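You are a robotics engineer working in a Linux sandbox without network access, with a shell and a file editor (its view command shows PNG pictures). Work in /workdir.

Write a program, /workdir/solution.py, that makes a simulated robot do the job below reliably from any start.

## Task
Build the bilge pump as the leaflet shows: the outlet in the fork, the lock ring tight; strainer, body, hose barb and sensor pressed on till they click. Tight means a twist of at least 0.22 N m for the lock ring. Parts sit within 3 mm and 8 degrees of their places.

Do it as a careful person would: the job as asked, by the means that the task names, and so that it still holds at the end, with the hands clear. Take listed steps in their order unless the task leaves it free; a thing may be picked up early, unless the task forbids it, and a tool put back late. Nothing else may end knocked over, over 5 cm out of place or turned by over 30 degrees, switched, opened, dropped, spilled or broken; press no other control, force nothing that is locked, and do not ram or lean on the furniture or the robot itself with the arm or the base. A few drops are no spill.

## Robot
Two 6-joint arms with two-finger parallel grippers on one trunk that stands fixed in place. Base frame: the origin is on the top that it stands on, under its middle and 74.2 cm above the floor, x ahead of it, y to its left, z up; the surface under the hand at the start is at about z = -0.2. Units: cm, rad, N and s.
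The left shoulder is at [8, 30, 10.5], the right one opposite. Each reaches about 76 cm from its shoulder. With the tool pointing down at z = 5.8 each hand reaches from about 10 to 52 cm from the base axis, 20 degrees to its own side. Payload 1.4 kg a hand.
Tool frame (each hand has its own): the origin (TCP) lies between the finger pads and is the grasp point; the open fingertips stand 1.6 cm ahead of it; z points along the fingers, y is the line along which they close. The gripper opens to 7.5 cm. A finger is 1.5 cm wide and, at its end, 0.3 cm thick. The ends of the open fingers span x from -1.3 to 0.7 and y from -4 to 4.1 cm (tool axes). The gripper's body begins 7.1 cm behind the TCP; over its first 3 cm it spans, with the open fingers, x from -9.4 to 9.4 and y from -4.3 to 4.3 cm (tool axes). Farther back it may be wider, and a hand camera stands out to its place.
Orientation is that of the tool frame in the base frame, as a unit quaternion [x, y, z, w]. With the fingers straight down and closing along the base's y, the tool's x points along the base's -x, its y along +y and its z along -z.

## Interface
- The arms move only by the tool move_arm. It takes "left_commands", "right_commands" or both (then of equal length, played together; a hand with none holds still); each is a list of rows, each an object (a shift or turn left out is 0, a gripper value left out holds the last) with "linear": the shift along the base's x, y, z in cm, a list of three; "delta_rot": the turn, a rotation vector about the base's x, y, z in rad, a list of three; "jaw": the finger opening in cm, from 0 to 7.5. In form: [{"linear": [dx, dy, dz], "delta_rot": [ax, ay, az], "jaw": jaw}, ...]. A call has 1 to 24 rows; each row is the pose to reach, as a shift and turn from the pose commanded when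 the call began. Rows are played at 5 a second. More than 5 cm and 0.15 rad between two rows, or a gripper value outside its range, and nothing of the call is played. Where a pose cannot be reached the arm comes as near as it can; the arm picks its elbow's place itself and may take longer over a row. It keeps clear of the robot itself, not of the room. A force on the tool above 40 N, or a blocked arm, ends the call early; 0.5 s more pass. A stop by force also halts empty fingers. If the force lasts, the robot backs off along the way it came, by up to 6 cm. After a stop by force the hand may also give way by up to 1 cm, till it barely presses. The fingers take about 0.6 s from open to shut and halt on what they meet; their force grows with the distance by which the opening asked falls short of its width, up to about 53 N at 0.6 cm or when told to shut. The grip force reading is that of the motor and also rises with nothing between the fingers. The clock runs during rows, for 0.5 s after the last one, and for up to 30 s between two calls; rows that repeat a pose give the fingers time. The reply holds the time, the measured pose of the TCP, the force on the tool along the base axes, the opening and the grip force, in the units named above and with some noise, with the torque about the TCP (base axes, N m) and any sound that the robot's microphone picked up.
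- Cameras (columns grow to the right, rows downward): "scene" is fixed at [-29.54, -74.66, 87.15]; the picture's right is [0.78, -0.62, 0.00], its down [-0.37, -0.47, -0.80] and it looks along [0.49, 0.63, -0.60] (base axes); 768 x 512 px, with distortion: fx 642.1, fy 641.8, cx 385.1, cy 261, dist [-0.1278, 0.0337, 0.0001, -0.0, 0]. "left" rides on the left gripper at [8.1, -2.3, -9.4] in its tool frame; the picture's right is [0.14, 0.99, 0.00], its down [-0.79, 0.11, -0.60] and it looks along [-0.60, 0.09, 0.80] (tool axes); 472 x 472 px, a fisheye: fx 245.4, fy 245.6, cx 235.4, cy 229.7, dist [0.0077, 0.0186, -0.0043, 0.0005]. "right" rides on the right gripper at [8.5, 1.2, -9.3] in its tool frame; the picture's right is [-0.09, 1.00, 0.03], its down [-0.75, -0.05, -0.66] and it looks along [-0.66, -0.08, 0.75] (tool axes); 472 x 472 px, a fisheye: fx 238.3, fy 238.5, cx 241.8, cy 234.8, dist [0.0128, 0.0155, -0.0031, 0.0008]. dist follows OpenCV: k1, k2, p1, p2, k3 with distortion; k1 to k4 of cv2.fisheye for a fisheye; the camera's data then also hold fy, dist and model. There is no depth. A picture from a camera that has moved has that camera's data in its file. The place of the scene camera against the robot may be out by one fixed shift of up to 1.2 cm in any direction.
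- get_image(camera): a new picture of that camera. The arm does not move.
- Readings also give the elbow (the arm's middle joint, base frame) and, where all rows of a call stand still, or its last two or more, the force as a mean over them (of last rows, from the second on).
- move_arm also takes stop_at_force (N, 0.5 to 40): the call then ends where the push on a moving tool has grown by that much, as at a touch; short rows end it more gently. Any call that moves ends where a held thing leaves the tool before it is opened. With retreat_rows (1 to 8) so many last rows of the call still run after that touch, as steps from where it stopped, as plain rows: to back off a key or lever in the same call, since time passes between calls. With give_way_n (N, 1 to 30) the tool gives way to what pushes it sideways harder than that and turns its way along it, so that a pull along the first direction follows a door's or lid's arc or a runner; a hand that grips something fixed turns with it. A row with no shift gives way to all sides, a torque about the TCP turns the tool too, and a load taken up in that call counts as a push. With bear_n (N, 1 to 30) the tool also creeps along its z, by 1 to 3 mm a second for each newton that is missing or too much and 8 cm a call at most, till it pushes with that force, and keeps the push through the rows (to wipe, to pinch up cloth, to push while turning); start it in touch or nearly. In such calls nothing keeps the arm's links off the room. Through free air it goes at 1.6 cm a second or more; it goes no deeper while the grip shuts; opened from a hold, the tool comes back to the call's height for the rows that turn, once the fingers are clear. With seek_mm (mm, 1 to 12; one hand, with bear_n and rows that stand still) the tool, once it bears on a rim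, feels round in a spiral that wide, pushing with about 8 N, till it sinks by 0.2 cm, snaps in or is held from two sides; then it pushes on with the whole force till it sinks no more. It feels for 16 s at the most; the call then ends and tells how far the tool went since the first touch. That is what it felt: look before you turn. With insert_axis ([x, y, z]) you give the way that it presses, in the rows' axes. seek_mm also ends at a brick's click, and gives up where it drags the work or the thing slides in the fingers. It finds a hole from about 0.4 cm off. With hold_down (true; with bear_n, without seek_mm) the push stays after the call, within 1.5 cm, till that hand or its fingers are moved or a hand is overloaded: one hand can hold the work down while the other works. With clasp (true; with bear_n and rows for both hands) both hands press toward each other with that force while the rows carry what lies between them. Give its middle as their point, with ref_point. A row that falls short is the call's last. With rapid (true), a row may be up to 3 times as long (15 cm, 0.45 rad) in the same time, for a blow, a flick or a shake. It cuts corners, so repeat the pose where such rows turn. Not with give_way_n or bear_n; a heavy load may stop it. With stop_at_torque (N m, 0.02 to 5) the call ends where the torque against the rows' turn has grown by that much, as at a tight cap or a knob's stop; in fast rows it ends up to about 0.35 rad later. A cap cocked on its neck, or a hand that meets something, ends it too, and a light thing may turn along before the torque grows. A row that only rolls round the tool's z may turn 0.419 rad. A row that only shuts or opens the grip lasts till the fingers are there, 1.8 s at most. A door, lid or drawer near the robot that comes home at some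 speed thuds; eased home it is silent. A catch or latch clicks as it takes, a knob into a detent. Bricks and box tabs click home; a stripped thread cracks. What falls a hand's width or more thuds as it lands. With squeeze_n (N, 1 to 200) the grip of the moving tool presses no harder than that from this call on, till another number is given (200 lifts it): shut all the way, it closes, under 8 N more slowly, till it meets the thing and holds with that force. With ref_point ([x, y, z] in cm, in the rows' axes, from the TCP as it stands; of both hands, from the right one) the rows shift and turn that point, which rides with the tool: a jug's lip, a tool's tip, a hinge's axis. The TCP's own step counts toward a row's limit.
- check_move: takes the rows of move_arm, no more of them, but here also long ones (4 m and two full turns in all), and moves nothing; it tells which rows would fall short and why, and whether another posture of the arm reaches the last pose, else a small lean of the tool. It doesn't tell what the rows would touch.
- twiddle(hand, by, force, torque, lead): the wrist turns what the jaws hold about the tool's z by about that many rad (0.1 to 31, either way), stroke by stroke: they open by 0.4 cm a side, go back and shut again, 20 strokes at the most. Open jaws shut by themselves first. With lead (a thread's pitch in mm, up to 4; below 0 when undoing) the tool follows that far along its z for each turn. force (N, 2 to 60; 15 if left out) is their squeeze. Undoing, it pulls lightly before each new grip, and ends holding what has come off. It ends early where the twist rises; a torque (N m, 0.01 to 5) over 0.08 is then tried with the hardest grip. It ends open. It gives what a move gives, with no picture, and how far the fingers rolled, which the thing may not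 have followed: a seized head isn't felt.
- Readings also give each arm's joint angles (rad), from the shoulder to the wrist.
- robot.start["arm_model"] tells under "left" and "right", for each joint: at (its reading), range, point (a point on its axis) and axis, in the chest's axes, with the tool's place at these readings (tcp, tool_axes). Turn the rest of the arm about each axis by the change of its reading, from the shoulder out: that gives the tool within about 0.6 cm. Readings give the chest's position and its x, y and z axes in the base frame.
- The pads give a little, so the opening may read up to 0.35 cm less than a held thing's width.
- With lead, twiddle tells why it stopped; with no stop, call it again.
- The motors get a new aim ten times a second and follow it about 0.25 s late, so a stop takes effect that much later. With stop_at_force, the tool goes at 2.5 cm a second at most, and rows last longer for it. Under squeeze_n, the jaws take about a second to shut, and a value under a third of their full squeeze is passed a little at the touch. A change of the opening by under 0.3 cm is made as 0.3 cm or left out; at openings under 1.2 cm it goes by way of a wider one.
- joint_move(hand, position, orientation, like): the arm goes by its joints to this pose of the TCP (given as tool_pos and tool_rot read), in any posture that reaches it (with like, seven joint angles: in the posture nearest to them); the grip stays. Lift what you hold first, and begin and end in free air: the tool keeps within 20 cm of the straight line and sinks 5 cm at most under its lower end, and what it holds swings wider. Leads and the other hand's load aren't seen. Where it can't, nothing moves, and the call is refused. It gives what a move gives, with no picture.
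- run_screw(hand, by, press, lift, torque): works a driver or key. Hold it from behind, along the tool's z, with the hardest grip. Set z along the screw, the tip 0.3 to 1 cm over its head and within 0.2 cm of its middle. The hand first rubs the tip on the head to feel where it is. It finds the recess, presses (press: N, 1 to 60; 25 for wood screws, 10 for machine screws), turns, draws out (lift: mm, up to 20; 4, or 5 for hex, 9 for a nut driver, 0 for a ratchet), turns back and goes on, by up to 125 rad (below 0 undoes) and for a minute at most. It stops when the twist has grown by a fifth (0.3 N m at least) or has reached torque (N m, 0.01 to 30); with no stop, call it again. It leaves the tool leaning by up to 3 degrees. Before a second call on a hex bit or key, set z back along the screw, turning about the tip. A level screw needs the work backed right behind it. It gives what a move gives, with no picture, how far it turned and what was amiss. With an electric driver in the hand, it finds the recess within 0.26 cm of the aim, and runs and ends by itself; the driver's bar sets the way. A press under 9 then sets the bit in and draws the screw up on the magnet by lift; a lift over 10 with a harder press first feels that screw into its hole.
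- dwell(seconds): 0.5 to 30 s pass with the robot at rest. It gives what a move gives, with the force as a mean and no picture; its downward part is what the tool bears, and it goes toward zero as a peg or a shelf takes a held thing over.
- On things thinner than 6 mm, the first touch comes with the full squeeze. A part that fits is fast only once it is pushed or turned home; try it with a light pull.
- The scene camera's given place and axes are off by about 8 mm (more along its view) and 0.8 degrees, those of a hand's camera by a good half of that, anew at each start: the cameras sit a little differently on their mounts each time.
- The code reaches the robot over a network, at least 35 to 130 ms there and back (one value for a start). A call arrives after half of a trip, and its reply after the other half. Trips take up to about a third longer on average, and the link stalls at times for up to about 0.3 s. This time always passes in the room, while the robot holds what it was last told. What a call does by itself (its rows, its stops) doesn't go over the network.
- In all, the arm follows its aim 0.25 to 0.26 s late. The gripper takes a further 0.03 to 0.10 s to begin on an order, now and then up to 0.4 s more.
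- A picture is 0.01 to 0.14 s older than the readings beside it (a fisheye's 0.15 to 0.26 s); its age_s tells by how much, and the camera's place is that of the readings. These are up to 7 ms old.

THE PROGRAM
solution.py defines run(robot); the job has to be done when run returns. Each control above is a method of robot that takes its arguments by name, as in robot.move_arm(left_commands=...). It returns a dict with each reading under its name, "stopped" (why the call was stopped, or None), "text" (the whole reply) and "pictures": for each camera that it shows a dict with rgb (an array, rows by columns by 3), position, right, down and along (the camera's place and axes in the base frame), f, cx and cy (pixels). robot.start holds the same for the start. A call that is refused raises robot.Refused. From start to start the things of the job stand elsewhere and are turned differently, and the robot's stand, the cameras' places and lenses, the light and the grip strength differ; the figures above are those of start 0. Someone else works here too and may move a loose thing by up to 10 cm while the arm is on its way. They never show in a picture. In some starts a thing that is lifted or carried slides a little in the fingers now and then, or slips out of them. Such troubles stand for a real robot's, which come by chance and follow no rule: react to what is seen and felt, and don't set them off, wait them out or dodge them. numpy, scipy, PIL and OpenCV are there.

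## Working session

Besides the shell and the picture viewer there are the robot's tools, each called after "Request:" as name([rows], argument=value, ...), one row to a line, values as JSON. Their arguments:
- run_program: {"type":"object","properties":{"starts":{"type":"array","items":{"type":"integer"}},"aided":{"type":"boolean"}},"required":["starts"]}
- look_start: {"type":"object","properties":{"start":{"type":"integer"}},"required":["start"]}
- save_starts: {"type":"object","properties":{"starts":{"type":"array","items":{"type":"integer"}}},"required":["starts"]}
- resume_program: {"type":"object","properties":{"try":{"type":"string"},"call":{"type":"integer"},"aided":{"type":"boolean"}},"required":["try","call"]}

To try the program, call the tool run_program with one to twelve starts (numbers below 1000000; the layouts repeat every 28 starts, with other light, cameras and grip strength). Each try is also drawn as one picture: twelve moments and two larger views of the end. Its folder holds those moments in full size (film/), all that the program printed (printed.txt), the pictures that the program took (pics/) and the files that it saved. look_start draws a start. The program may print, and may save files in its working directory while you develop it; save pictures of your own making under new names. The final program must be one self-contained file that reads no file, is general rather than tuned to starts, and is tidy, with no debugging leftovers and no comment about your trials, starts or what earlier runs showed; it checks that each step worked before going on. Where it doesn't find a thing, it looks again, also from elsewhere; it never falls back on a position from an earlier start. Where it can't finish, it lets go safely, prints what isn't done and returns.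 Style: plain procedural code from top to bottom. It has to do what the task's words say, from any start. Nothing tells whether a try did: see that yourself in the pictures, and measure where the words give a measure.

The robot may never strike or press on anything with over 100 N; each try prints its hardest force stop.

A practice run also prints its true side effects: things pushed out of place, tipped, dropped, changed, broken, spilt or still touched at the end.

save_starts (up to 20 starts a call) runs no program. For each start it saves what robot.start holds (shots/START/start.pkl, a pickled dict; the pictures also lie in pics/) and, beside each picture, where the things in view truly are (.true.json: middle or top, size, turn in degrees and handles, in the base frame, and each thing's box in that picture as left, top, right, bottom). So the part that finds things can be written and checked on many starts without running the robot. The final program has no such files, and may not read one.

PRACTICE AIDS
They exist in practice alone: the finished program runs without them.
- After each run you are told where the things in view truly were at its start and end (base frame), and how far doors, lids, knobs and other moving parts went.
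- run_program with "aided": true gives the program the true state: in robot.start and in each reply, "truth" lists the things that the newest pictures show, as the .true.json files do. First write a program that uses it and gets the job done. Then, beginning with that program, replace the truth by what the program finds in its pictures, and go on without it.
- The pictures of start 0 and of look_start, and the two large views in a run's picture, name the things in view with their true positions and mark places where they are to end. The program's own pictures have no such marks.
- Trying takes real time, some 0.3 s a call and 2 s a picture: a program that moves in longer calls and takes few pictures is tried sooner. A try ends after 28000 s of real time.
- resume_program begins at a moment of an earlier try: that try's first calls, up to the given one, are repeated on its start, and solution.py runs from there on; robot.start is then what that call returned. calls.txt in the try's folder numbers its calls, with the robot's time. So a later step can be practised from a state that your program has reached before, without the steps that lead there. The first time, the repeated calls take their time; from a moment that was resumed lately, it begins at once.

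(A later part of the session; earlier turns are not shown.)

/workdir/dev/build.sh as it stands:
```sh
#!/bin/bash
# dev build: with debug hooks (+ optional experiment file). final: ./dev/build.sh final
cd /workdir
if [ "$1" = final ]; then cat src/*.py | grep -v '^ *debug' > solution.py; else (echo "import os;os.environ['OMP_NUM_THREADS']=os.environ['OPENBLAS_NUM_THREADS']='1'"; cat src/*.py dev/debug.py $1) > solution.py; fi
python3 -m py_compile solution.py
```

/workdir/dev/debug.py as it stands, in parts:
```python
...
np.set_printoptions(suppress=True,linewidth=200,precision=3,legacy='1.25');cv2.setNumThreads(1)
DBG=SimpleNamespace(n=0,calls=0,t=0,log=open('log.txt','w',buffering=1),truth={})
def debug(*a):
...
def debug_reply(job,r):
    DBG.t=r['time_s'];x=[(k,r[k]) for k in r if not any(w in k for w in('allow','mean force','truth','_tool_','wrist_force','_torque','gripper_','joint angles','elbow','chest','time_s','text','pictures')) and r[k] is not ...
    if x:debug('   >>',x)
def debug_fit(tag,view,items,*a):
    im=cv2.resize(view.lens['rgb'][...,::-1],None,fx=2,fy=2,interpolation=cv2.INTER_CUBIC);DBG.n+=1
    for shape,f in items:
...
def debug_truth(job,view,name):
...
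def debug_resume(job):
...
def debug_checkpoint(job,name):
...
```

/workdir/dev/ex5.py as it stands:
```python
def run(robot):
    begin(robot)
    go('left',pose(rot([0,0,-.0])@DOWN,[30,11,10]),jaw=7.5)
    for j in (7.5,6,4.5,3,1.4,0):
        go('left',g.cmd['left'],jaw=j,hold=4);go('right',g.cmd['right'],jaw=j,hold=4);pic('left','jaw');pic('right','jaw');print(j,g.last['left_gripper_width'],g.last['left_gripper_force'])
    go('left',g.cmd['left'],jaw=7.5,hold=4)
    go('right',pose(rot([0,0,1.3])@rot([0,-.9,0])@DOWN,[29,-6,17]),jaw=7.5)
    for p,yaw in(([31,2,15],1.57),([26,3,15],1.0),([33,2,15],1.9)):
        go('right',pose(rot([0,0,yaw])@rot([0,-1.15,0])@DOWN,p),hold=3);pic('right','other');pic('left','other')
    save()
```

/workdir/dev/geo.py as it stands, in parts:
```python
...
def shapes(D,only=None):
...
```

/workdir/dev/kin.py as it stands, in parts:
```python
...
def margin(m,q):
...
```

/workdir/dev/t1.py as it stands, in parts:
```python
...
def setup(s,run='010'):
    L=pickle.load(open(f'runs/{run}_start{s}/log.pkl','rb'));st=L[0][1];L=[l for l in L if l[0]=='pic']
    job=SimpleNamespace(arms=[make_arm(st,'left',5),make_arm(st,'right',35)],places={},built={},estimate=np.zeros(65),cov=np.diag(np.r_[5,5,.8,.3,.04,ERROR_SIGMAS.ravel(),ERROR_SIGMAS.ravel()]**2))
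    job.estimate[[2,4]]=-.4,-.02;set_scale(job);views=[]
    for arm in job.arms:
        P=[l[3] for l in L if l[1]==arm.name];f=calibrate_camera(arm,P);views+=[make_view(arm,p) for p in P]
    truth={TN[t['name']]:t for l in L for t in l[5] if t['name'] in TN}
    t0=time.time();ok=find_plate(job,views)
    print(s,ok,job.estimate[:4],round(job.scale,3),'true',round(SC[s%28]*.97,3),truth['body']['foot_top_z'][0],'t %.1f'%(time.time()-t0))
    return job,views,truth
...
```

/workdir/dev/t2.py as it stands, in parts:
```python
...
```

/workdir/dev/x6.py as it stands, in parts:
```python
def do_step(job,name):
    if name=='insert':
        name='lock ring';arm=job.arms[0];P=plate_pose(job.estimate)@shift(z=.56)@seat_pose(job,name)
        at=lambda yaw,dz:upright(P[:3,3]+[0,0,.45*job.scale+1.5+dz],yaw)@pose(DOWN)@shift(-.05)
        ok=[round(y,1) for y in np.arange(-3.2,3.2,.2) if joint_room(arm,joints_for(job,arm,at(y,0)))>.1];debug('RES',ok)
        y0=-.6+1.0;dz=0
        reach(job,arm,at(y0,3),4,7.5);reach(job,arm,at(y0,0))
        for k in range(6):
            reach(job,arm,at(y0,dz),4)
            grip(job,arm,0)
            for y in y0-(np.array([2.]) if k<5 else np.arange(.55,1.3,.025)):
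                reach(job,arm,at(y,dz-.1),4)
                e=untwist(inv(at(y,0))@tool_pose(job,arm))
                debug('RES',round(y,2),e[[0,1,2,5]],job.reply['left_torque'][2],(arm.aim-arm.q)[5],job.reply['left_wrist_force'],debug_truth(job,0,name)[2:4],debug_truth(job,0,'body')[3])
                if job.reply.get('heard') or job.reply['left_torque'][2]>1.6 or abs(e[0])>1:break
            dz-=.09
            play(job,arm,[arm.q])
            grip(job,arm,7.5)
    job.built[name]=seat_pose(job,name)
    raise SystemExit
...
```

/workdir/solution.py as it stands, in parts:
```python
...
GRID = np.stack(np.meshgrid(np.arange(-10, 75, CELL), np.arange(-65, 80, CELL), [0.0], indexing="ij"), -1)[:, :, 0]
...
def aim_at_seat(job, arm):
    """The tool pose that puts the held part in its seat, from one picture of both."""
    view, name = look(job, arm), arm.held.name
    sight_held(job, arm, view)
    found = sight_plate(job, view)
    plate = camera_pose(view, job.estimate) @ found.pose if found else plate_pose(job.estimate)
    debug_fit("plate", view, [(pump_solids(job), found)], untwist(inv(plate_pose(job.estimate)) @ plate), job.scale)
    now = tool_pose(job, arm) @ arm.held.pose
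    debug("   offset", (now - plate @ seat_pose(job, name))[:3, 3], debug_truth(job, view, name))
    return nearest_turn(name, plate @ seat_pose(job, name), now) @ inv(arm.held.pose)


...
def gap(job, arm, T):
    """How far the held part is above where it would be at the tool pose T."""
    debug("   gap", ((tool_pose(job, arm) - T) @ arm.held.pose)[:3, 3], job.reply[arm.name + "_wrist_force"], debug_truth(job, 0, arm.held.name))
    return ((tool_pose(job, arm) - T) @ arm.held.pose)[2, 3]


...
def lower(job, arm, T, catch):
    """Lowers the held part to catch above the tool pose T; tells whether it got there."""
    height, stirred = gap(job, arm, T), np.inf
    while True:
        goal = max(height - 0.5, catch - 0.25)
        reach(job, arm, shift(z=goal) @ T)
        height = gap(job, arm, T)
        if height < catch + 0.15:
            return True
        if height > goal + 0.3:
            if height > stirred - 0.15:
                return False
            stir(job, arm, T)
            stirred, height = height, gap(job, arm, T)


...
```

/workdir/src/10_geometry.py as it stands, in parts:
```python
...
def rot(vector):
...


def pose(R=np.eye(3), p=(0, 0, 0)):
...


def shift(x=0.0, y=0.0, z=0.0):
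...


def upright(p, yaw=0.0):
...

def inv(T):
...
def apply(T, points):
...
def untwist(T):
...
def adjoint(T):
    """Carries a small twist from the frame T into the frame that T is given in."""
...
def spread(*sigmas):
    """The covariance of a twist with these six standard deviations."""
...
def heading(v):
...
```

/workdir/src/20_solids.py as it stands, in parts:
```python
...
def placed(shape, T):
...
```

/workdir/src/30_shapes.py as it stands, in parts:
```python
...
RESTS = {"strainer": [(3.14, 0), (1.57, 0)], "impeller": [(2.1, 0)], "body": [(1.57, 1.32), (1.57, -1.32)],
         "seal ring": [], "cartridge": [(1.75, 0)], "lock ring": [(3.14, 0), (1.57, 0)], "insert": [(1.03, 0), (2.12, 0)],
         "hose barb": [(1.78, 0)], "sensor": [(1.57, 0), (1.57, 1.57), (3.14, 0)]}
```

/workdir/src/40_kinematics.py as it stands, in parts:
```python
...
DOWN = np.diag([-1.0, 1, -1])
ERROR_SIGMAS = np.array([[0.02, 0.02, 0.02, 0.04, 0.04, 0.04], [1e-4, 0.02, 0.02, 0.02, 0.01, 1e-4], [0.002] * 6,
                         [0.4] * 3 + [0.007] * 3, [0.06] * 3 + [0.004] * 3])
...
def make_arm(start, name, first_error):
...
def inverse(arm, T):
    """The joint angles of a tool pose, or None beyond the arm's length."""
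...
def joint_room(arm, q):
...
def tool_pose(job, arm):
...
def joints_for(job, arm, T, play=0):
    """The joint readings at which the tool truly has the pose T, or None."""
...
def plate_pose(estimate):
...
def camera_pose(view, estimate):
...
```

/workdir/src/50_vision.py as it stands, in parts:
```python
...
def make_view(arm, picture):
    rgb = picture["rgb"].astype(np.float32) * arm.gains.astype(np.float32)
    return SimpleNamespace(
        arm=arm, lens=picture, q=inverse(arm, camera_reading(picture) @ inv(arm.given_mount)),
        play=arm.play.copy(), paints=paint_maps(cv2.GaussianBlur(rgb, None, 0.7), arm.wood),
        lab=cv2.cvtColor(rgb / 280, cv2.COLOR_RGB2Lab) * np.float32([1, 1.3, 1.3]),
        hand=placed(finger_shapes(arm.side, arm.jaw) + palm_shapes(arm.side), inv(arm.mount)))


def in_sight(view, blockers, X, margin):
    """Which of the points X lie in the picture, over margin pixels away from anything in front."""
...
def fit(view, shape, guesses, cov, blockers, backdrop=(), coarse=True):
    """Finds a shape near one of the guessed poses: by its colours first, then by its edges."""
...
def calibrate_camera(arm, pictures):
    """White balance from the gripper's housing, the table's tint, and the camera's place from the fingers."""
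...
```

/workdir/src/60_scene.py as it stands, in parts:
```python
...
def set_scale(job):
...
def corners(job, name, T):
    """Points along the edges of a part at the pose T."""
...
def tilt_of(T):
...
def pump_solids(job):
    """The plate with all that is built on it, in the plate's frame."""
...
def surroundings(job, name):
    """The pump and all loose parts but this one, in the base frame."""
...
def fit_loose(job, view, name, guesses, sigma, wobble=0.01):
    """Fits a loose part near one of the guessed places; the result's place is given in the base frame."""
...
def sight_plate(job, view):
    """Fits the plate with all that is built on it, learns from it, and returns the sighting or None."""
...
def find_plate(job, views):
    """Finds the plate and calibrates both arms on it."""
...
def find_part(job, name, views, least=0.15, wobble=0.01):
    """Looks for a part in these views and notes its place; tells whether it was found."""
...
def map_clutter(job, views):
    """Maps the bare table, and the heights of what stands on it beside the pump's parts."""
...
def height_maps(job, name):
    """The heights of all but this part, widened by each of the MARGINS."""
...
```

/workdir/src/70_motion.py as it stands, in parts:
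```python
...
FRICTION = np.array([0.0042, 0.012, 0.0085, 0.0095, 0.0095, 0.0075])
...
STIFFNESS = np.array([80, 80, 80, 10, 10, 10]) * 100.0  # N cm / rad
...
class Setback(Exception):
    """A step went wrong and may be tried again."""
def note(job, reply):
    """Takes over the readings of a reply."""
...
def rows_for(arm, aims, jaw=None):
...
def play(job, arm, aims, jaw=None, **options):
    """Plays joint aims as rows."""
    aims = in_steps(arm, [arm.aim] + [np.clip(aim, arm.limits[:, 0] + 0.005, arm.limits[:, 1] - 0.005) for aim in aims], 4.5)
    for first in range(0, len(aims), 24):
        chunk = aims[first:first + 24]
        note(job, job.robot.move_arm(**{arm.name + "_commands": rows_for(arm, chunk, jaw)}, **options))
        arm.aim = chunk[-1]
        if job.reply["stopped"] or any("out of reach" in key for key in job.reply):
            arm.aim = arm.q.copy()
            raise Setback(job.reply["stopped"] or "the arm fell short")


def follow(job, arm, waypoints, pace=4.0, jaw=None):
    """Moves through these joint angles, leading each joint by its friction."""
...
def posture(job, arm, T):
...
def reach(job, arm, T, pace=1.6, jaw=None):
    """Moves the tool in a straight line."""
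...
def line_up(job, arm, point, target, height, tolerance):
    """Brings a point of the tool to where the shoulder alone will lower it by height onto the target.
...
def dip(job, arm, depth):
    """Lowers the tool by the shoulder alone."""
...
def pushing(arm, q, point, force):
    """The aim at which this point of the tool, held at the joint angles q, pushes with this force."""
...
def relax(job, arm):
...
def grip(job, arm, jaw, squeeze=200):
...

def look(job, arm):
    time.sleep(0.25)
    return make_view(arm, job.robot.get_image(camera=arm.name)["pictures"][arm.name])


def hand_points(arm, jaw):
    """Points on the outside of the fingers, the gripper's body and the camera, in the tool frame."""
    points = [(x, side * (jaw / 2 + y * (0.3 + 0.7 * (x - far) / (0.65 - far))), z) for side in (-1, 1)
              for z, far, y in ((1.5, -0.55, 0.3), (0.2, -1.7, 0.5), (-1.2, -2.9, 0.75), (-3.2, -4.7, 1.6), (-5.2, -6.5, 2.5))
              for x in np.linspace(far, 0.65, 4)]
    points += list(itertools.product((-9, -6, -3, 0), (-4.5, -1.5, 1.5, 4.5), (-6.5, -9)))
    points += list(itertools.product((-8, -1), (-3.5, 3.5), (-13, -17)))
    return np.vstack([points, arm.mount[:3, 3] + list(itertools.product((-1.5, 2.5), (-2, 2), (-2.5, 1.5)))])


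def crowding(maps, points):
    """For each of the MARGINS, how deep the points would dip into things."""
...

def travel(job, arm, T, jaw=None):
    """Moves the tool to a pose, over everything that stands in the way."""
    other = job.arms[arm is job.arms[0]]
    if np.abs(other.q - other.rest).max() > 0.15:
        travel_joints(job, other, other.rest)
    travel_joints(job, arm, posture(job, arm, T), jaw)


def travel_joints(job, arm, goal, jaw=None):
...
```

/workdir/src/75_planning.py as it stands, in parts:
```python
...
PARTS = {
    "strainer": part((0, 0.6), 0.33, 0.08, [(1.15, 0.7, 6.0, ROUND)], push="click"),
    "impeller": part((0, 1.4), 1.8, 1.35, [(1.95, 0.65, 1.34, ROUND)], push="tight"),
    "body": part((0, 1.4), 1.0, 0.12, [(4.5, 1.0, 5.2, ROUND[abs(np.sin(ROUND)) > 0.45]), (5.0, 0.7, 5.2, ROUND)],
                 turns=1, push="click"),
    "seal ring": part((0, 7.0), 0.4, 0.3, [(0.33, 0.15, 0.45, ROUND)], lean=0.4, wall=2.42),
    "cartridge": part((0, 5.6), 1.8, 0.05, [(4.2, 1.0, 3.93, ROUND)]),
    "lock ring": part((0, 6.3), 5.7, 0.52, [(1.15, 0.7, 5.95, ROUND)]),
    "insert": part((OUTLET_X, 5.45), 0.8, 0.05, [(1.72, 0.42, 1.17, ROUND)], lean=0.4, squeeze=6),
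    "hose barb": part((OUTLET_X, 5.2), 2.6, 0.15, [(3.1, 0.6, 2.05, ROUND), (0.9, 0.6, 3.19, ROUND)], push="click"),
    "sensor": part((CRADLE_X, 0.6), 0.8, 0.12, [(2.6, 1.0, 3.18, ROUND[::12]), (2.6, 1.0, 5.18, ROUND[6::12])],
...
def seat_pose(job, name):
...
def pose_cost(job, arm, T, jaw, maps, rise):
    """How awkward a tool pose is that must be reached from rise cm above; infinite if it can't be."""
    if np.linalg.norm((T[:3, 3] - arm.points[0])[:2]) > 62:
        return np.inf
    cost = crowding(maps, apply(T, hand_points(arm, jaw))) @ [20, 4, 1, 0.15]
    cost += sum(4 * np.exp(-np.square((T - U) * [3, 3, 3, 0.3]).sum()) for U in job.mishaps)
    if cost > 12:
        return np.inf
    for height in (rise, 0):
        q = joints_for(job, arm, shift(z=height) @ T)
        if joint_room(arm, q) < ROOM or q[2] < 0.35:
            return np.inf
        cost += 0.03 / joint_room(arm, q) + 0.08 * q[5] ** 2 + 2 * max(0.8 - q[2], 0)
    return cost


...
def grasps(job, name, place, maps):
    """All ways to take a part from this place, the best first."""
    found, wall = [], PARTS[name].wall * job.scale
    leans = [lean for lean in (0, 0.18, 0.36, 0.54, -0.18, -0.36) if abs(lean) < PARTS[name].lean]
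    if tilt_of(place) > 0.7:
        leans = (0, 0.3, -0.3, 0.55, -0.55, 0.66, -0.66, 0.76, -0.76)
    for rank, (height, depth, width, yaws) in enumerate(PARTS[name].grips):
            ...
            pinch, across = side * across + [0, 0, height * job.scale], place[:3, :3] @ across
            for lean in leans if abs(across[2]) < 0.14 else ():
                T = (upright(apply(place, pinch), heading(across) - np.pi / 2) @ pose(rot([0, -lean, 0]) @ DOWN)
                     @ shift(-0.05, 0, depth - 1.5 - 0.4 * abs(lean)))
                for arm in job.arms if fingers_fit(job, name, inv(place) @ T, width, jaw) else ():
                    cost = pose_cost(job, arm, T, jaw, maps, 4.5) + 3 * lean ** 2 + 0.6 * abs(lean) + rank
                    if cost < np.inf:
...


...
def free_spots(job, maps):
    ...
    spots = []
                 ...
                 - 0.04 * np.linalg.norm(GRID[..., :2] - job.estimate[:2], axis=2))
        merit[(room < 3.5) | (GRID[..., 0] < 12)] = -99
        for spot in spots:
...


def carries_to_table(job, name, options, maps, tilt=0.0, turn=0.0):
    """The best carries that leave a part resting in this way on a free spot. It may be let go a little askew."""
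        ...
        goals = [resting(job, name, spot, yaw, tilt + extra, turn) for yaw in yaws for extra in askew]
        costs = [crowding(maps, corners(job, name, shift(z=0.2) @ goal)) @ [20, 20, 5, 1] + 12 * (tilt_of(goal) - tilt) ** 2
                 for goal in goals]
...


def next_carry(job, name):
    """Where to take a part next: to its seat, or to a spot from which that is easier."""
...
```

```bash
cd /workdir && python3 - <<'E'
p='src/75_planning.py';s=open(p).read()
s=s.replace('''            for lean in leans if abs(across[2]) < 0.14 else ():
                T = (upright(apply(place, pinch), heading(across) - np.pi / 2) @ pose(rot([0, -lean, 0]) @ DOWN)
                     @ shift(-0.05, 0, depth - 1.5 - 0.4 * abs(lean)))
''','''            for lean in leans if abs(across[2]) < 0.55 else ():
                R = rot([0, 0, heading(across) - np.pi / 2]) @ rot([np.arcsin(across[2]), 0, 0]) @ rot([0, -lean, 0])
                T = pose(R @ DOWN, apply(place, pinch)) @ shift(-0.05, 0, depth - 1.5 - 0.4 * abs(lean))
''')
s=s.replace(" + 3 * lean ** 2 + 0.6 * abs(lean) + rank"," + 3 * across[2] ** 2 + rank")
s=s.replace('''    cost = crowding(maps, apply(T, hand_points(arm, jaw))) @ [20, 4, 1, 0.15]
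''','''    lean = np.pi - tilt_of(T)
    cost = crowding(maps, apply(T, hand_points(arm, jaw))) @ [20, 4, 1, 0.15] + 1.5 * lean ** 2 + 0.3 * lean
''')
s=s.replace("12 * (tilt_of(goal) - tilt) ** 2","6 * (tilt_of(goal) - tilt) ** 2")
s=s.replace("(GRID[..., 0] < 12)","(GRID[..., 0] < 15)")
open(p,'w').write(s)
p='src/70_motion.py';s=open(p).read()
s=s.replace("((1.5, -0.55, 0.3), (0.2, -1.7, 0.5), (-1.2, -2.9, 0.75), (-3.2, -4.7, 1.6), (-5.2, -6.5, 2.5))","((1.5, -0.55, 0.3), (0.3, -1.7, 0.5), (-1, -2.9, 0.75), (-2.8, -4.7, 1.6), (-4.6, -6.5, 2.5))")
s=s.replace("(-6.5, -9)))","(-5.8, -9)))")
open(p,'w').write(s)
E
cat > src/80_steps.py <<'E'
# ---------------------------------------------------------------- looking round

# Poses of the left arm: distance from its foot, bearing, height, lean and roll. The right one mirrors them.
SURVEY = [(32, -0.35, 19, 0.35, -0.35), (32, -0.84, 19, 0.35, 0), (24, -0.96, 16, 0.14, 0.7), (19, -1.13, 16, 0.05, -0.44),
          (15, -0.35, 15.5, 0.03, 0), (18, 0.75, 16, 0.05, 0.17), (28, 0.4, 18, 0.3, 0), (28, 0, 17, 0.17, -1.05)]
SECOND_SURVEY = [(30, 0.7, 18, 0.3, 0.6), (34, 0.1, 19, 0.45, 0.3), (34, -0.6, 19, 0.45, 0.7), (30, -1.0, 18, 0.3, -0.9),
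                 (22, -0.6, 16, 0.1, -1.7), (20, -1.2, 16, 0.05, 1.4), (26, -0.2, 16, 0.1, 1.7)]
REST = (20, 0.25, 17, 0.12, 0)


def survey_joints(arm, distance, bearing, height, lean, roll):
    T = upright(arm.points[0] * [1, 1, 0], bearing * arm.side) @ pose(rot([0, -lean, 0]), (distance, 0, height))
    return inverse(arm, T @ pose(rot([0, 0, roll * arm.side]) @ DOWN))


def look_round(job, arm, stops):
    """Views of the table from above, with the hand's camera."""
    park(job)
    pictures = []
    for stop in stops:
        follow(job, arm, [survey_joints(arm, *stop)], jaw=7.5)
        pictures.append(take_picture(job, arm))
    follow(job, arm, [arm.rest])
    if arm.wood is None:
        calibrate_camera(arm, pictures)
    return [make_view(arm, picture) for picture in pictures]


def survey(job):
    """Finds the plate and the parts, and maps the table."""
    views = [view for arm in job.arms for view in look_round(job, arm, SURVEY)]
    if not find_plate(job, views):
        views += [view for arm in job.arms for view in look_round(job, arm, SECOND_SURVEY)]
        if not find_plate(job, views):
            raise Setback("the plate is not to be seen")
    for name in ("cartridge", "sensor", "strainer", "body", "lock ring", "seal ring", "insert", "impeller", "hose barb"):
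        find_part(job, name, views)
    map_clutter(job, views)


def seek(job, name):
    """Looks for a missing part: from where the hands are, then from one place after another."""
    views = [look(job, arm) for arm in job.arms]
    if find_part(job, name, views, 0.4):
        return
    for stops in (SURVEY, SECOND_SURVEY):
        for arm in job.arms:
            views += look_round(job, arm, stops)
            if find_part(job, name, views, 0.35):
                return
        if find_part(job, name, views, 0.25, 0.12):
            return
    if not find_part(job, name, views, 0.12, 0.05):
        raise Setback("it is not to be seen")


def sight_part(job, view, name, sigma=0.5):
    """Refines the place of a loose part; tells whether it is still about where it was."""
    place = job.places[name]
    above = corners(job, name, place)[:, 2].min() - job.estimate[2]
    for guess, wobble in ((shift(z=-above * (above < 0.45)) @ place, 0.01), (place, 0.1)):
        found = fit_loose(job, view, name, [guess], sigma, wobble)
        debug_fit("part " + name, view, [(job.shapes[name], found)], found.place[:3, 3] - place[:3, 3], corners(job, name, found.place)[:, 2].min() - job.estimate[2], tilt_of(found.place))
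        if found.score > 0.15 and found.edges > 0.52:
            job.places[name] = found.place
            return True
    return False


def check_neighbours(job, view, name):
    """Notes the new place of any other part that has been moved from or to the surroundings of this one."""
    eye = inv(camera_pose(view, job.estimate))
    for other in sorted(set(job.places) - {name}):
        points = apply(eye, corners(job, other, job.places[other])[::8])
        near = np.linalg.norm(job.places[other][:2, 3] - job.places[name][:2, 3]) < 16
        if near and in_sight(view, view.hand + placed(surroundings(job, other), eye), points, 2).mean() > 0.8:
            place = job.places[other]
            if fit_loose(job, view, other, [place], 0.6).score < 0.1 and not find_part(job, other, [view], 0.3):
                job.places[other] = place


# ---------------------------------------------------------------- taking and putting down

def pick(job, name, grasp):
    """Takes a part with this grasp, after two looks from close above it."""
    arm, planned = grasp.arm, job.places[name]
    travel(job, arm, shift(z=4.5) @ planned @ grasp.hold, 7.5)
    for height, jaw in ((2.2, grasp.jaw), (0.6, None)):
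        view = look(job, arm)
        sight_plate(job, view)
        if not sight_part(job, view, name):
            find_part(job, name, [view], 0.25)
            raise Setback("it is no longer where it was")
        if np.linalg.norm(untwist(inv(planned) @ job.places[name]) * [1, 1, 1, 5, 5, 5]) > 2:
            raise Setback("it has moved")
        T = job.places[name] @ grasp.hold
        if jaw:
            check_neighbours(job, view, name)
            if pose_cost(job, arm, T, jaw, height_maps(job, name), 0) > max(grasp.cost + 6, 10):
                raise Setback("there is no room for the hand")
        reach(job, arm, shift(z=height + 1.6) @ T, jaw=jaw)
        reach(job, arm, shift(z=height) @ T)
    pinch = apply(inv(grasp.hold), grasp.pinch)
    reach(job, arm, shift(z=0.05) @ T, 0.3)
    line_up(job, arm, pinch, apply(T, pinch), 0, 0.1)
    grip(job, arm, 0, PARTS[name].squeeze)
    debug("gripped", name, arm.jaw, grasp.width, job.reply[arm.name + "_gripper_force"], debug_truth(job, 0, name))
    if abs(arm.jaw - grasp.width) > min(0.6, 0.6 * grasp.width):
        job.mishaps.append(T)
        raise Setback("the fingers did not close on it")
    held = inv(tool_pose(job, arm)) @ job.places.pop(name)
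    held = shift(y=-apply(held, grasp.pinch)[1]) @ held
    arm.held = SimpleNamespace(name=name, pose=held, taken=held, pinch=pinch, width=arm.jaw, jaw=grasp.jaw)
    reach(job, arm, shift(z=4) @ T)


def sight_held(job, arm):
    """Finds how the part lies in the fingers, and returns the view."""
    held, view = arm.held, look(job, arm)
    scenery = placed(surroundings(job, held.name), inv(camera_pose(view, job.estimate)))
    A, fits = adjoint(inv(held.taken) @ shift(*held.pinch)), []
    for sigmas in ((0.2, 0.08, 0.2, 0.008, 0.015, 0.015), (0.6, 0.2, 0.6, 0.06, 0.2, 0.1)):
        fits.append(fit(view, job.shapes[held.name], [inv(arm.mount) @ held.taken], A @ spread(*sigmas) @ A.T, view.hand, scenery))
    slid = fits[1].score > 1.15 * fits[0].score
    found = fits[int(slid)]
    debug_fit("held " + held.name, view, [(job.shapes[held.name], found)], untwist(inv(held.taken) @ arm.mount @ found.pose), arm.jaw, "SLID" * int(slid))
    if found.edges < 0.3 or arm.jaw < 0.5 * held.width:
        raise Setback("it is not held as it should be")
    held.pose = arm.mount @ found.pose
    held.taken = held.pose if slid else held.taken
    view.hand = view.hand + placed(job.shapes[held.name], found.pose)
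    return view


def gap(job, arm, T):
    """How far the held part is above where it would be at the tool pose T."""
    debug("   gap", ((tool_pose(job, arm) - T) @ arm.held.pose)[:3, 3], job.reply[arm.name + "_wrist_force"][2], debug_truth(job, 0, arm.held.name))
    return ((tool_pose(job, arm) - T) @ arm.held.pose)[2, 3]


def release(job, arm, jaw):
    """Opens the fingers a little, draws them up and opens them wide."""
    relax(job, arm)
    grip(job, arm, jaw)
    arm.held, T = None, tool_pose(job, arm)
    for height in (3, 2, 1):
        if joint_room(arm, joints_for(job, arm, shift(z=height) @ T)) > 0.01:
            reach(job, arm, shift(z=height) @ T)
            break


def put_down(job, arm, goal, rest):
    """Sets the held part on the table at the goal; from there it settles into the pose rest."""
    name = arm.held.name
    travel(job, arm, shift(z=2.5) @ goal @ inv(arm.held.pose))
    sight_plate(job, sight_held(job, arm))
    T = shift(z=job.estimate[2] - corners(job, name, goal)[:, 2].min()) @ goal @ inv(arm.held.pose)
    for height in np.arange(0.5, -1, -0.25):
        reach(job, arm, shift(z=height) @ T)
        if gap(job, arm, T) > height + 0.25 and height < 0.1:
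            break
    job.places[name] = rest
    release(job, arm, arm.held.jaw - 0.5)


# ---------------------------------------------------------------- fitting a part

def aim_at_seat(job, arm):
    """The tool pose that puts the held part in its seat, from one picture of both."""
    name, view = arm.held.name, sight_held(job, arm)
    found = sight_plate(job, view)
    seat = (camera_pose(view, job.estimate) @ found.pose if found else plate_pose(job.estimate)) @ seat_pose(job, name)
    debug_fit("plate", view, [(pump_solids(job), found)], untwist(inv(plate_pose(job.estimate) @ seat_pose(job, name)) @ seat), job.scale)
    debug("   offset", untwist(inv(seat) @ tool_pose(job, arm) @ arm.held.pose)[:3], debug_truth(job, view, name))
    yaw, turns = heading((inv(seat) @ tool_pose(job, arm) @ arm.held.pose)[:, 0]), PARTS[name].turns
    if turns < 3:
        yaw = round(yaw * turns / (2 * np.pi)) * 2 * np.pi / turns
    return seat @ upright((0, 0, 0), yaw) @ inv(arm.held.pose)


def stir(job, arm, T):
    """Rubs the held part round under a light push, ever harder, until it slips off the rim that holds it up."""
    point, height = arm.held.pose[:3, 3], gap(job, arm, T)
    for force, yaw in ((1.3, 0), (2, 0.025), (2.6, -0.025), (3.1, 0.05), (3.5, -0.05)):
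        q = posture(job, arm, shift(z=height) @ T @ arm.held.pose @ upright((0, 0, 0), yaw) @ inv(arm.held.pose))
        forces = [(force * np.cos(angle), force * np.sin(angle), -4) for angle in 3 * force + np.arange(7)]
        debug("   stir", force)
        play(job, arm, [pushing(arm, q, point, push) for push in forces + [(0, 0, -4)]])
        if gap(job, arm, T) < height - 0.2 or np.linalg.norm(apply(tool_pose(job, arm) - T, point)[:2]) > 0.35:
            return


def lower(job, arm, T, catch):
    """Lowers the held part to catch above the tool pose T; tells whether it got there."""
    height, stirred, step = gap(job, arm, T), np.inf, 0.55
    while height > catch + 0.15:
        goal = max(height - step, catch - 0.25)
        reach(job, arm, shift(z=goal) @ T, 0.4)
        height, step = gap(job, arm, T), 0.8 if goal > 2.5 else 0.55
        if height > max(goal + 0.25, catch + 0.15):
            if height > stirred - 0.2:
                return False
            stir(job, arm, T)
            stirred, height = height, gap(job, arm, T)
    return True


def press(job, arm, T):
    """Pushes the held part down ever harder, until it clicks or is home; tells whether it is."""
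    point, clicks = arm.held.pose[:3, 3], job.clicks
    start, push = shift(z=-gap(job, arm, T)) @ tool_pose(job, arm), PARTS[arm.held.name].push
    for force in (9, 15, 19, 23, 26, 29, 32):
        play(job, arm, [pushing(arm, posture(job, arm, shift(z=max(gap(job, arm, T), -0.4)) @ start), point, (0, 0, -force))] * 2)
        if job.clicks > clicks or push == "tight" and gap(job, arm, T) < -0.1:
            break
    follow(job, arm, [posture(job, arm, shift(z=max(gap(job, arm, T), 0)) @ start)])
    return gap(job, arm, T) < 0.2


def holds_fast(job, arm, T):
    """Whether the held part stays down under a light pull."""
    play(job, arm, [pushing(arm, arm.q, arm.held.pose[:3, 3], (0, 0, 6))] * 2)
    return gap(job, arm, T) < 0.25


def install(job, arm, goal):
    """Brings the held part into its seat and lets go of it."""
    name, clicks = arm.held.name, job.clicks
    entry, catch, push = PARTS[name].entry * job.scale, PARTS[name].catch * job.scale, PARTS[name].push
    travel(job, arm, shift(z=entry + 1.2) @ goal @ inv(arm.held.pose))
    T = aim_at_seat(job, arm)
    for attempt in range(7):
        reach(job, arm, shift(z=entry + 0.4) @ T)
        T = shift(*rot([0, 0, 2.4 * attempt]) @ [0.08 * (attempt > 1), 0, 0]) @ aim_at_seat(job, arm)
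        point = arm.held.pose[:3, 3]
        line_up(job, arm, point, apply(shift(z=entry) @ T, point), 0.25, 0.05)
        dip(job, arm, 0.45)
        if not lower(job, arm, T, catch):
            continue
        home = not push or job.clicks > clicks or press(job, arm, T)
        if job.clicks > clicks or home and (push != "click" or holds_fast(job, arm, T)):
            job.places[name] = T @ arm.held.pose
            release(job, arm, arm.held.jaw - 0.5)
            return
    raise Setback("it does not go in")


def seated(job, arm, name, above=0.0):
    """Whether a picture shows the part this far above its seat."""
    view = look(job, arm)
    plate = sight_plate(job, view)
    plate = plate.pose if plate else inv(camera_pose(view, job.estimate)) @ plate_pose(job.estimate)
    seat, scenery = plate @ shift(z=above) @ seat_pose(job, name), placed(pump_solids(job), plate)
    found = fit(view, job.shapes[name], [seat], spread(0.3, 0.3, 0.3, 0.03, 0.03, 0.01), view.hand, scenery)
    error = inv(seat) @ found.pose
    debug_fit("seated " + name, view, [(job.shapes[name], found)], untwist(error), debug_truth(job, view, name))
    job.places[name] = camera_pose(view, job.estimate) @ found.pose
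    return found.edges > 0.4 and np.linalg.norm(error[:3, 3]) < 0.3 and tilt_of(error) < 0.11


# ---------------------------------------------------------------- screwing the lock ring down

PITCH, STEP, TIGHT = 0.28, np.pi / 12, 0.5  # cm a turn, rad a move, N m


def best_stroke(job, ring):
    """The grasp on the ring from which it can be turned farthest, and by how many steps."""
    maps, strokes = height_maps(job, "lock ring"), []
    for grasp in grasps(job, "lock ring", ring, maps):
        costs = [pose_cost(job, grasp.arm, ring @ upright((0, 0, -0.5), -k * STEP) @ grasp.hold, 7.5, maps, 1) for k in range(10)]
        strokes += [(max(costs[:steps + 1]) - 0.3 * steps, steps, grasp) for steps in range(2, 10)]
    cost, steps, grasp = min(strokes, key=lambda stroke: stroke[0], default=(np.inf, 0, None))
    if cost == np.inf:
        raise Setback("there is no room to turn it")
    return grasp, steps


def twisting(arm):
    """The clockwise twist of the wrist beyond its own friction, in N m."""
    return (arm.q[5] - arm.aim[5] - FRICTION[5]) * STIFFNESS[5] / 100


def tighten(job):
    """Turns the lock ring down, stroke by stroke, until it is tight."""
    name, turned = "lock ring", 0
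    top = PARTS[name].catch * job.scale
    grasp, steps = best_stroke(job, plate_pose(job.estimate) @ shift(z=top) @ seat_pose(job, name))
    arm = grasp.arm

    def at(angle):
        height = max(top - PITCH * (turned + angle) / (2 * np.pi), 0) - 0.1
        return plate_pose(job.estimate) @ seat_pose(job, name) @ upright((0, 0, height), -angle) @ grasp.hold

    travel(job, arm, shift(z=4.5) @ at(0), 7.5)
    reach(job, arm, shift(z=1.5) @ at(0))
    sight_plate(job, look(job, arm))
    reach(job, arm, at(0))
    while turned < 30:
        grip(job, arm, 0)
        if abs(arm.jaw - grasp.width) > 0.4:
            raise Setback("the fingers did not close on it")
        angle = 0
        while angle < steps * STEP - 0.01 and twisting(arm) < TIGHT:
            angle = min(angle + (STEP if twisting(arm) < 0.35 * TIGHT else STEP / 4), steps * STEP)
            reach(job, arm, at(angle), 4)
            debug("   turn", turned + angle, twisting(arm), job.reply[arm.name + "_torque"][2], untwist(inv(at(angle)) @ tool_pose(job, arm))[:3], debug_truth(job, 0, name))
        if twisting(arm) >= TIGHT:
            release(job, arm, 7.5)
            return arm
        relax(job, arm)
        grip(job, arm, 7.5)
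        turned += angle
        follow(job, arm, [posture(job, arm, at(back)) for back in np.linspace(angle, 0, 2 * steps + 1)[1:]])
    raise Setback("its thread does not take")


# ---------------------------------------------------------------- the job

def in_the_way(job, name, place, margin):
    """The other loose part that is nearest to this one at this place, if it is within the margin."""
    points = corners(job, name, place)[::3, None, :2]
    gaps = {other: np.linalg.norm(corners(job, other, T)[::3, :2] - points, axis=2).min()
            for other, T in job.places.items() if other != name}
    return [other for other in sorted(gaps, key=gaps.get) if gaps[other] < margin]


def move_aside(job, names):
    """Puts the first of these parts that can be moved on a free spot."""
    for name in names:
        maps, place = height_maps(job, name), job.places[name]
        rest = (tilt_of(place), -heading(-place[2])) if tilt_of(place) > 0.7 else (0, 0)
        for carry in carries_to_table(job, name, grasps(job, name, place, maps), height_maps(job, None), *rest)[:1]:
            pick(job, name, carry.grasp)
            put_down(job, carry.grasp.arm, carry.goal, carry.rest)
            return True
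    return False


def fit_part(job, name):
    """One carry of a part towards its seat; tells whether it sits there now."""
    if name not in job.places:
        seek(job, name)
    seat = plate_pose(job.estimate) @ seat_pose(job, name)
    if move_aside(job, in_the_way(job, name, seat, 0.5 if PARTS[name].seat[1] < 2 else 0)):
        return False
    carry = next_carry(job, name)
    debug("=====", name, carry.grasp and carry.grasp.arm.name, carry.cost, job.places[name][:3, 3], None if carry.rest is None else (carry.rest[:2, 3], tilt_of(carry.goal)))
    if carry.cost > 10 and move_aside(job, in_the_way(job, name, job.places[name], 3) + in_the_way(job, name, seat, 3)):
        return False
    if not carry.grasp:
        del job.places[name]
        raise Setback("there is no way to take it")
    arm = carry.grasp.arm
    pick(job, name, carry.grasp)
    if carry.rest is not None:
        put_down(job, arm, carry.goal, carry.rest)
        return False
    install(job, arm, carry.goal)
    if name == "lock ring":
        arm = tighten(job)
    if not seated(job, arm, name):
        raise Setback("it does not sit as it should")
    return True


def free_hand(job, arm):
    """Gets a hand clear after a setback: what it holds goes back on the table."""
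    if arm.held and arm.jaw > 0.5 * arm.held.width:
        held = arm.held
        reach(job, arm, shift(z=1.5) @ tool_pose(job, arm))
        grasp = SimpleNamespace(arm=arm, hold=inv(held.pose), jaw=held.jaw, cost=0)
        for rest in [(0, 0)] + RESTS[held.name]:
            for carry in carries_to_table(job, held.name, [grasp], height_maps(job, None), *rest)[:1]:
                return put_down(job, arm, carry.goal, carry.rest)
    if arm.jaw < 7:
        release(job, arm, min(arm.jaw + 1.2, 7.5))
        grip(job, arm, 7.5)


def recover(job):
    for arm in job.arms:
        for _ in range(3):
            try:
                free_hand(job, arm)
                break
            except (Setback, job.robot.Refused) as setback:
                print("Freeing the", arm.name, "hand:", setback)


def build_in(job, name):
    """Fits a part, trying again after setbacks."""
    for _ in range(12):
        debug_checkpoint(job, name)
        try:
            if fit_part(job, name):
                job.built[name] = seat_pose(job, name)
                del job.places[name]
                return
        except (Setback, job.robot.Refused) as setback:
            print("The " + name + ":", setback)
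            debug("SETBACK", name, setback)
            recover(job)
    raise Setback("the " + name + " could not be fitted")


def run(robot):
    arms = [make_arm(robot.start, name, 5 + i * ERROR_SIGMAS.size) for i, name in enumerate(("left", "right"))]
    for arm in arms:
        arm.rest = survey_joints(arm, *REST)
    sigmas = np.r_[5, 5, 0.8, 0.3, 0.04, ERROR_SIGMAS.ravel(), ERROR_SIGMAS.ravel()]
    job = SimpleNamespace(robot=robot, arms=arms, places={}, built={}, mishaps=[], clicks=0, clutter=None,
                          estimate=np.zeros(len(sigmas)), cov=np.diag(sigmas ** 2))
    job.estimate[2] = -0.4
    set_scale(job)
    debug_resume(job)
    try:
        survey(job)
        for name in PARTS:
            build_in(job, name)
    except (Setback, robot.Refused) as setback:
        print("Stopped:", setback)
    try:
        park(job)
    except (Setback, robot.Refused) as setback:
        print("The hands could not be drawn back:", setback)
    missing = [name for name in PARTS if name not in job.built]
    print("Not fitted: " + ", ".join(missing) if missing else "The pump is built.")
E
python3 - <<'E'
p='src/70_motion.py';s=open(p).read()
s=s.replace('''def look(job, arm):
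    time.sleep(0.25)
    return make_view(arm, job.robot.get_image(camera=arm.name)["pictures"][arm.name])
''','''def take_picture(job, arm):
    time.sleep(0.25)  # a picture is that much older than its readings
    return dict(job.robot.get_image(camera=arm.name)["pictures"][arm.name], play=arm.play)


def look(job, arm):
    return make_view(arm, take_picture(job, arm))
''')
s=s.replace('''    other = job.arms[arm is job.arms[0]]
    if np.abs(other.q - other.rest).max() > 0.15:
        travel_joints(job, other, other.rest)
''','''    park(job, but=arm)
''')
s=s.replace('''def travel(job, arm, T''','''def park(job, but=None):
    """Draws the hands back from the work, once the table is mapped."""
    for arm in job.arms:
        if arm is not but and job.clutter is not None and np.abs(arm.q - arm.rest).max() > 0.15:
            travel_joints(job, arm, arm.rest)


def travel(job, arm, T''')
open(p,'w').write(s)
p='src/50_vision.py';s=open(p).read()
s=s.replace('play=arm.play.copy(),','play=picture["play"],')
open(p,'w').write(s)
p='dev/t1.py';s=open(p).read()
s=s.replace("P=[l[3] for l","P=[dict(l[3],play=np.zeros(6)) for l")
open(p,'w').write(s)
p='dev/debug.py';s=open(p).read()
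s+='''_survey=survey
def survey(job):
    if job.clutter is None:_survey(job)
_build_in=build_in
def build_in(job,name):
    if name not in job.built:_build_in(job,name)
'''
s=s.replace("    if x:debug('   >>',x)\n","    if x:debug('   >>',x)\n    pickle.dump((DBG.t,[(a.q,a.aim,r[a.name+'_wrist_force'],r[a.name+'_torque']) for a in job.arms],{n:(t.get('centre'),t.get('yaw'),t.get('tilt')) for n,t in DBG.truth.items()}),DBG.trace);DBG.trace.flush()\n")
s=s.replace("truth={})","truth={},trace=open('trace.pkl','wb'))")
open(p,'w').write(s)
p='src/70_motion.py';s=open(p).read()
s=s.replace('''        note(job, job.robot.move_arm(**{arm.name + "_commands": rows_for(arm, chunk, jaw)}, **options))
        arm.aim = chunk[-1]
''','''        reply = job.robot.move_arm(**{arm.name + "_commands": rows_for(arm, chunk, jaw)}, **options)
        arm.aim = chunk[-1]
        note(job, reply)
''')
open(p,'w').write(s)
E
OMP_NUM_THREADS=1 python3 dev/t2.py 2 3 4 > tmp/o1 2>&1 & OMP_NUM_THREADS=1 python3 dev/t2.py 7 8 10 > tmp/o2 2>&1; wait; cat tmp/o1 tmp/o2;  OMP_NUM_THREADS=1 python3 dev/t1.py 0 6; dev/build.sh
```

```text
2 stra l0.4 | impe l0.4 | body r0.8 | seal r0.8 | cart r0.6 | lock l0.8 | inse r0.7 | hose r0.8(8s)>[22. 10.]/1.78 l3.1(4s)>[15.  1.]/0.30 l0.7 | sens r0.6
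3 stra l0.5 | impe l0.3 | body l0.5 | seal l0.6 | cart r0.6 | lock l0.7 | inse r0.7 | hose r0.5(8s)>[ 32. -30.]/1.78 r3.0>[28. 15.]/0.30 l0.5 | sens r0.5
4 stra r0.5 | impe l0.4 | body r0.5 | seal r1.2 | cart r0.5 | lock r1.0 | inse r0.7 | hose r1.6(6s)>[22. -6.]/1.78 l3.0(5s)>[15. 10.]/0.15 r0.8 | sens r0.5
7 stra l0.3 | impe l0.3 | body l0.4 | seal r0.9 | cart r0.8 | lock r1.1 | inse l0.5 | hose r3.6>[22. -3.]/0.42 l0.5 | sens l0.7
8 stra r0.8 | impe l0.6 | body l0.9 | seal l0.9 | cart l0.5 | lock l1.0 | inse r0.9 | hose l13.8(6s)>[ 15. -11.]/1.78 l3.0(4s)>[24. 17.]/0.15 l0.6 | sens r0.5
10 stra r0.5 | impe l0.3 | body l0.4 | seal l0.8 | cart l0.4 | lock l0.7 | inse r0.8 | hose r3.5>[22. -7.]/0.30 l0.5 | sens r0.5
0 True [31.013 16.535 -0.072 -1.521] 0.949 true 0.958 -0.2 t 6.0
    sensor [-0.283  0.123  0.374] [0.68, 0.5, 0.49, 0.79, 0.04, 0.09, 0.08, 0.1] [(0.83, 0.93, 78), (0.88, 0.92, 83)]
    strainer [-0.15  -0.367  1.891] [0.34, 0.57, 0.31] [(0.63, 0.86, 70), (0.7, 0.86, 68)]
    body [ 0.044 -0.323  0.054] [0.27, 0.06, 0.06, 0.03, 0.09, 0.08, 0.06, 0.15, 0.18, 0.1, 0.18, 0.25, 0.02, 0.06, 0.06] [(0.66, 0.66, 199), (0.37, 0.3, 164)]
    lock ring [-0.174  0.027  0.   ] [0.63, 0.37, 0.4] [(0.78, 0.82, 124), (0.75, 0.84, 119)]
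    insert [ 0.679 -0.103 -0.182] [0.45, 0.4, 0.37, 0.1, 0.09, 0.08] [(0.49, 0.8, 41), (0.62, 0.83, 36)]
    impeller [ 0.097  0.212 -0.351] [0.73, 0.46] [(0.98, 0.77, 70), (0.97, 0.72, 69)]
   t 12.8
6 True [30.187 -0.105 -0.304 -1.542] 0.988 true 1.003 -0.9 t 6.1
    sensor [-0.086 -0.201  0.072] [0.66, 0.48, 0.39, 0.65, 0.03, 0.03, 0.03, 0.05] [(0.79, 0.81, 144), (0.83, 0.81, 148)]
    strainer [-0.214  0.016  2.184] [0.47, 0.67, 0.26] [(0.69, 0.94, 80), (0.77, 0.91, 77)]
    body [ 0.068  0.1   -0.071] [0.39, 0.19, 0.25, 0.06, 0.05, 0.12, 0.06, 0.05, 0.08, 0.1, 0.2, 0.18, 0.08, 0.11, 0.12] [(0.72, 0.52, 225), (0.74, 0.55, 214)]
    insert [0.034 0.019 0.   ] [0.7, 0.68, 0.64] [(0.87, 0.84, 40), (0.85, 0.79, 37)]
   t 11.7
```

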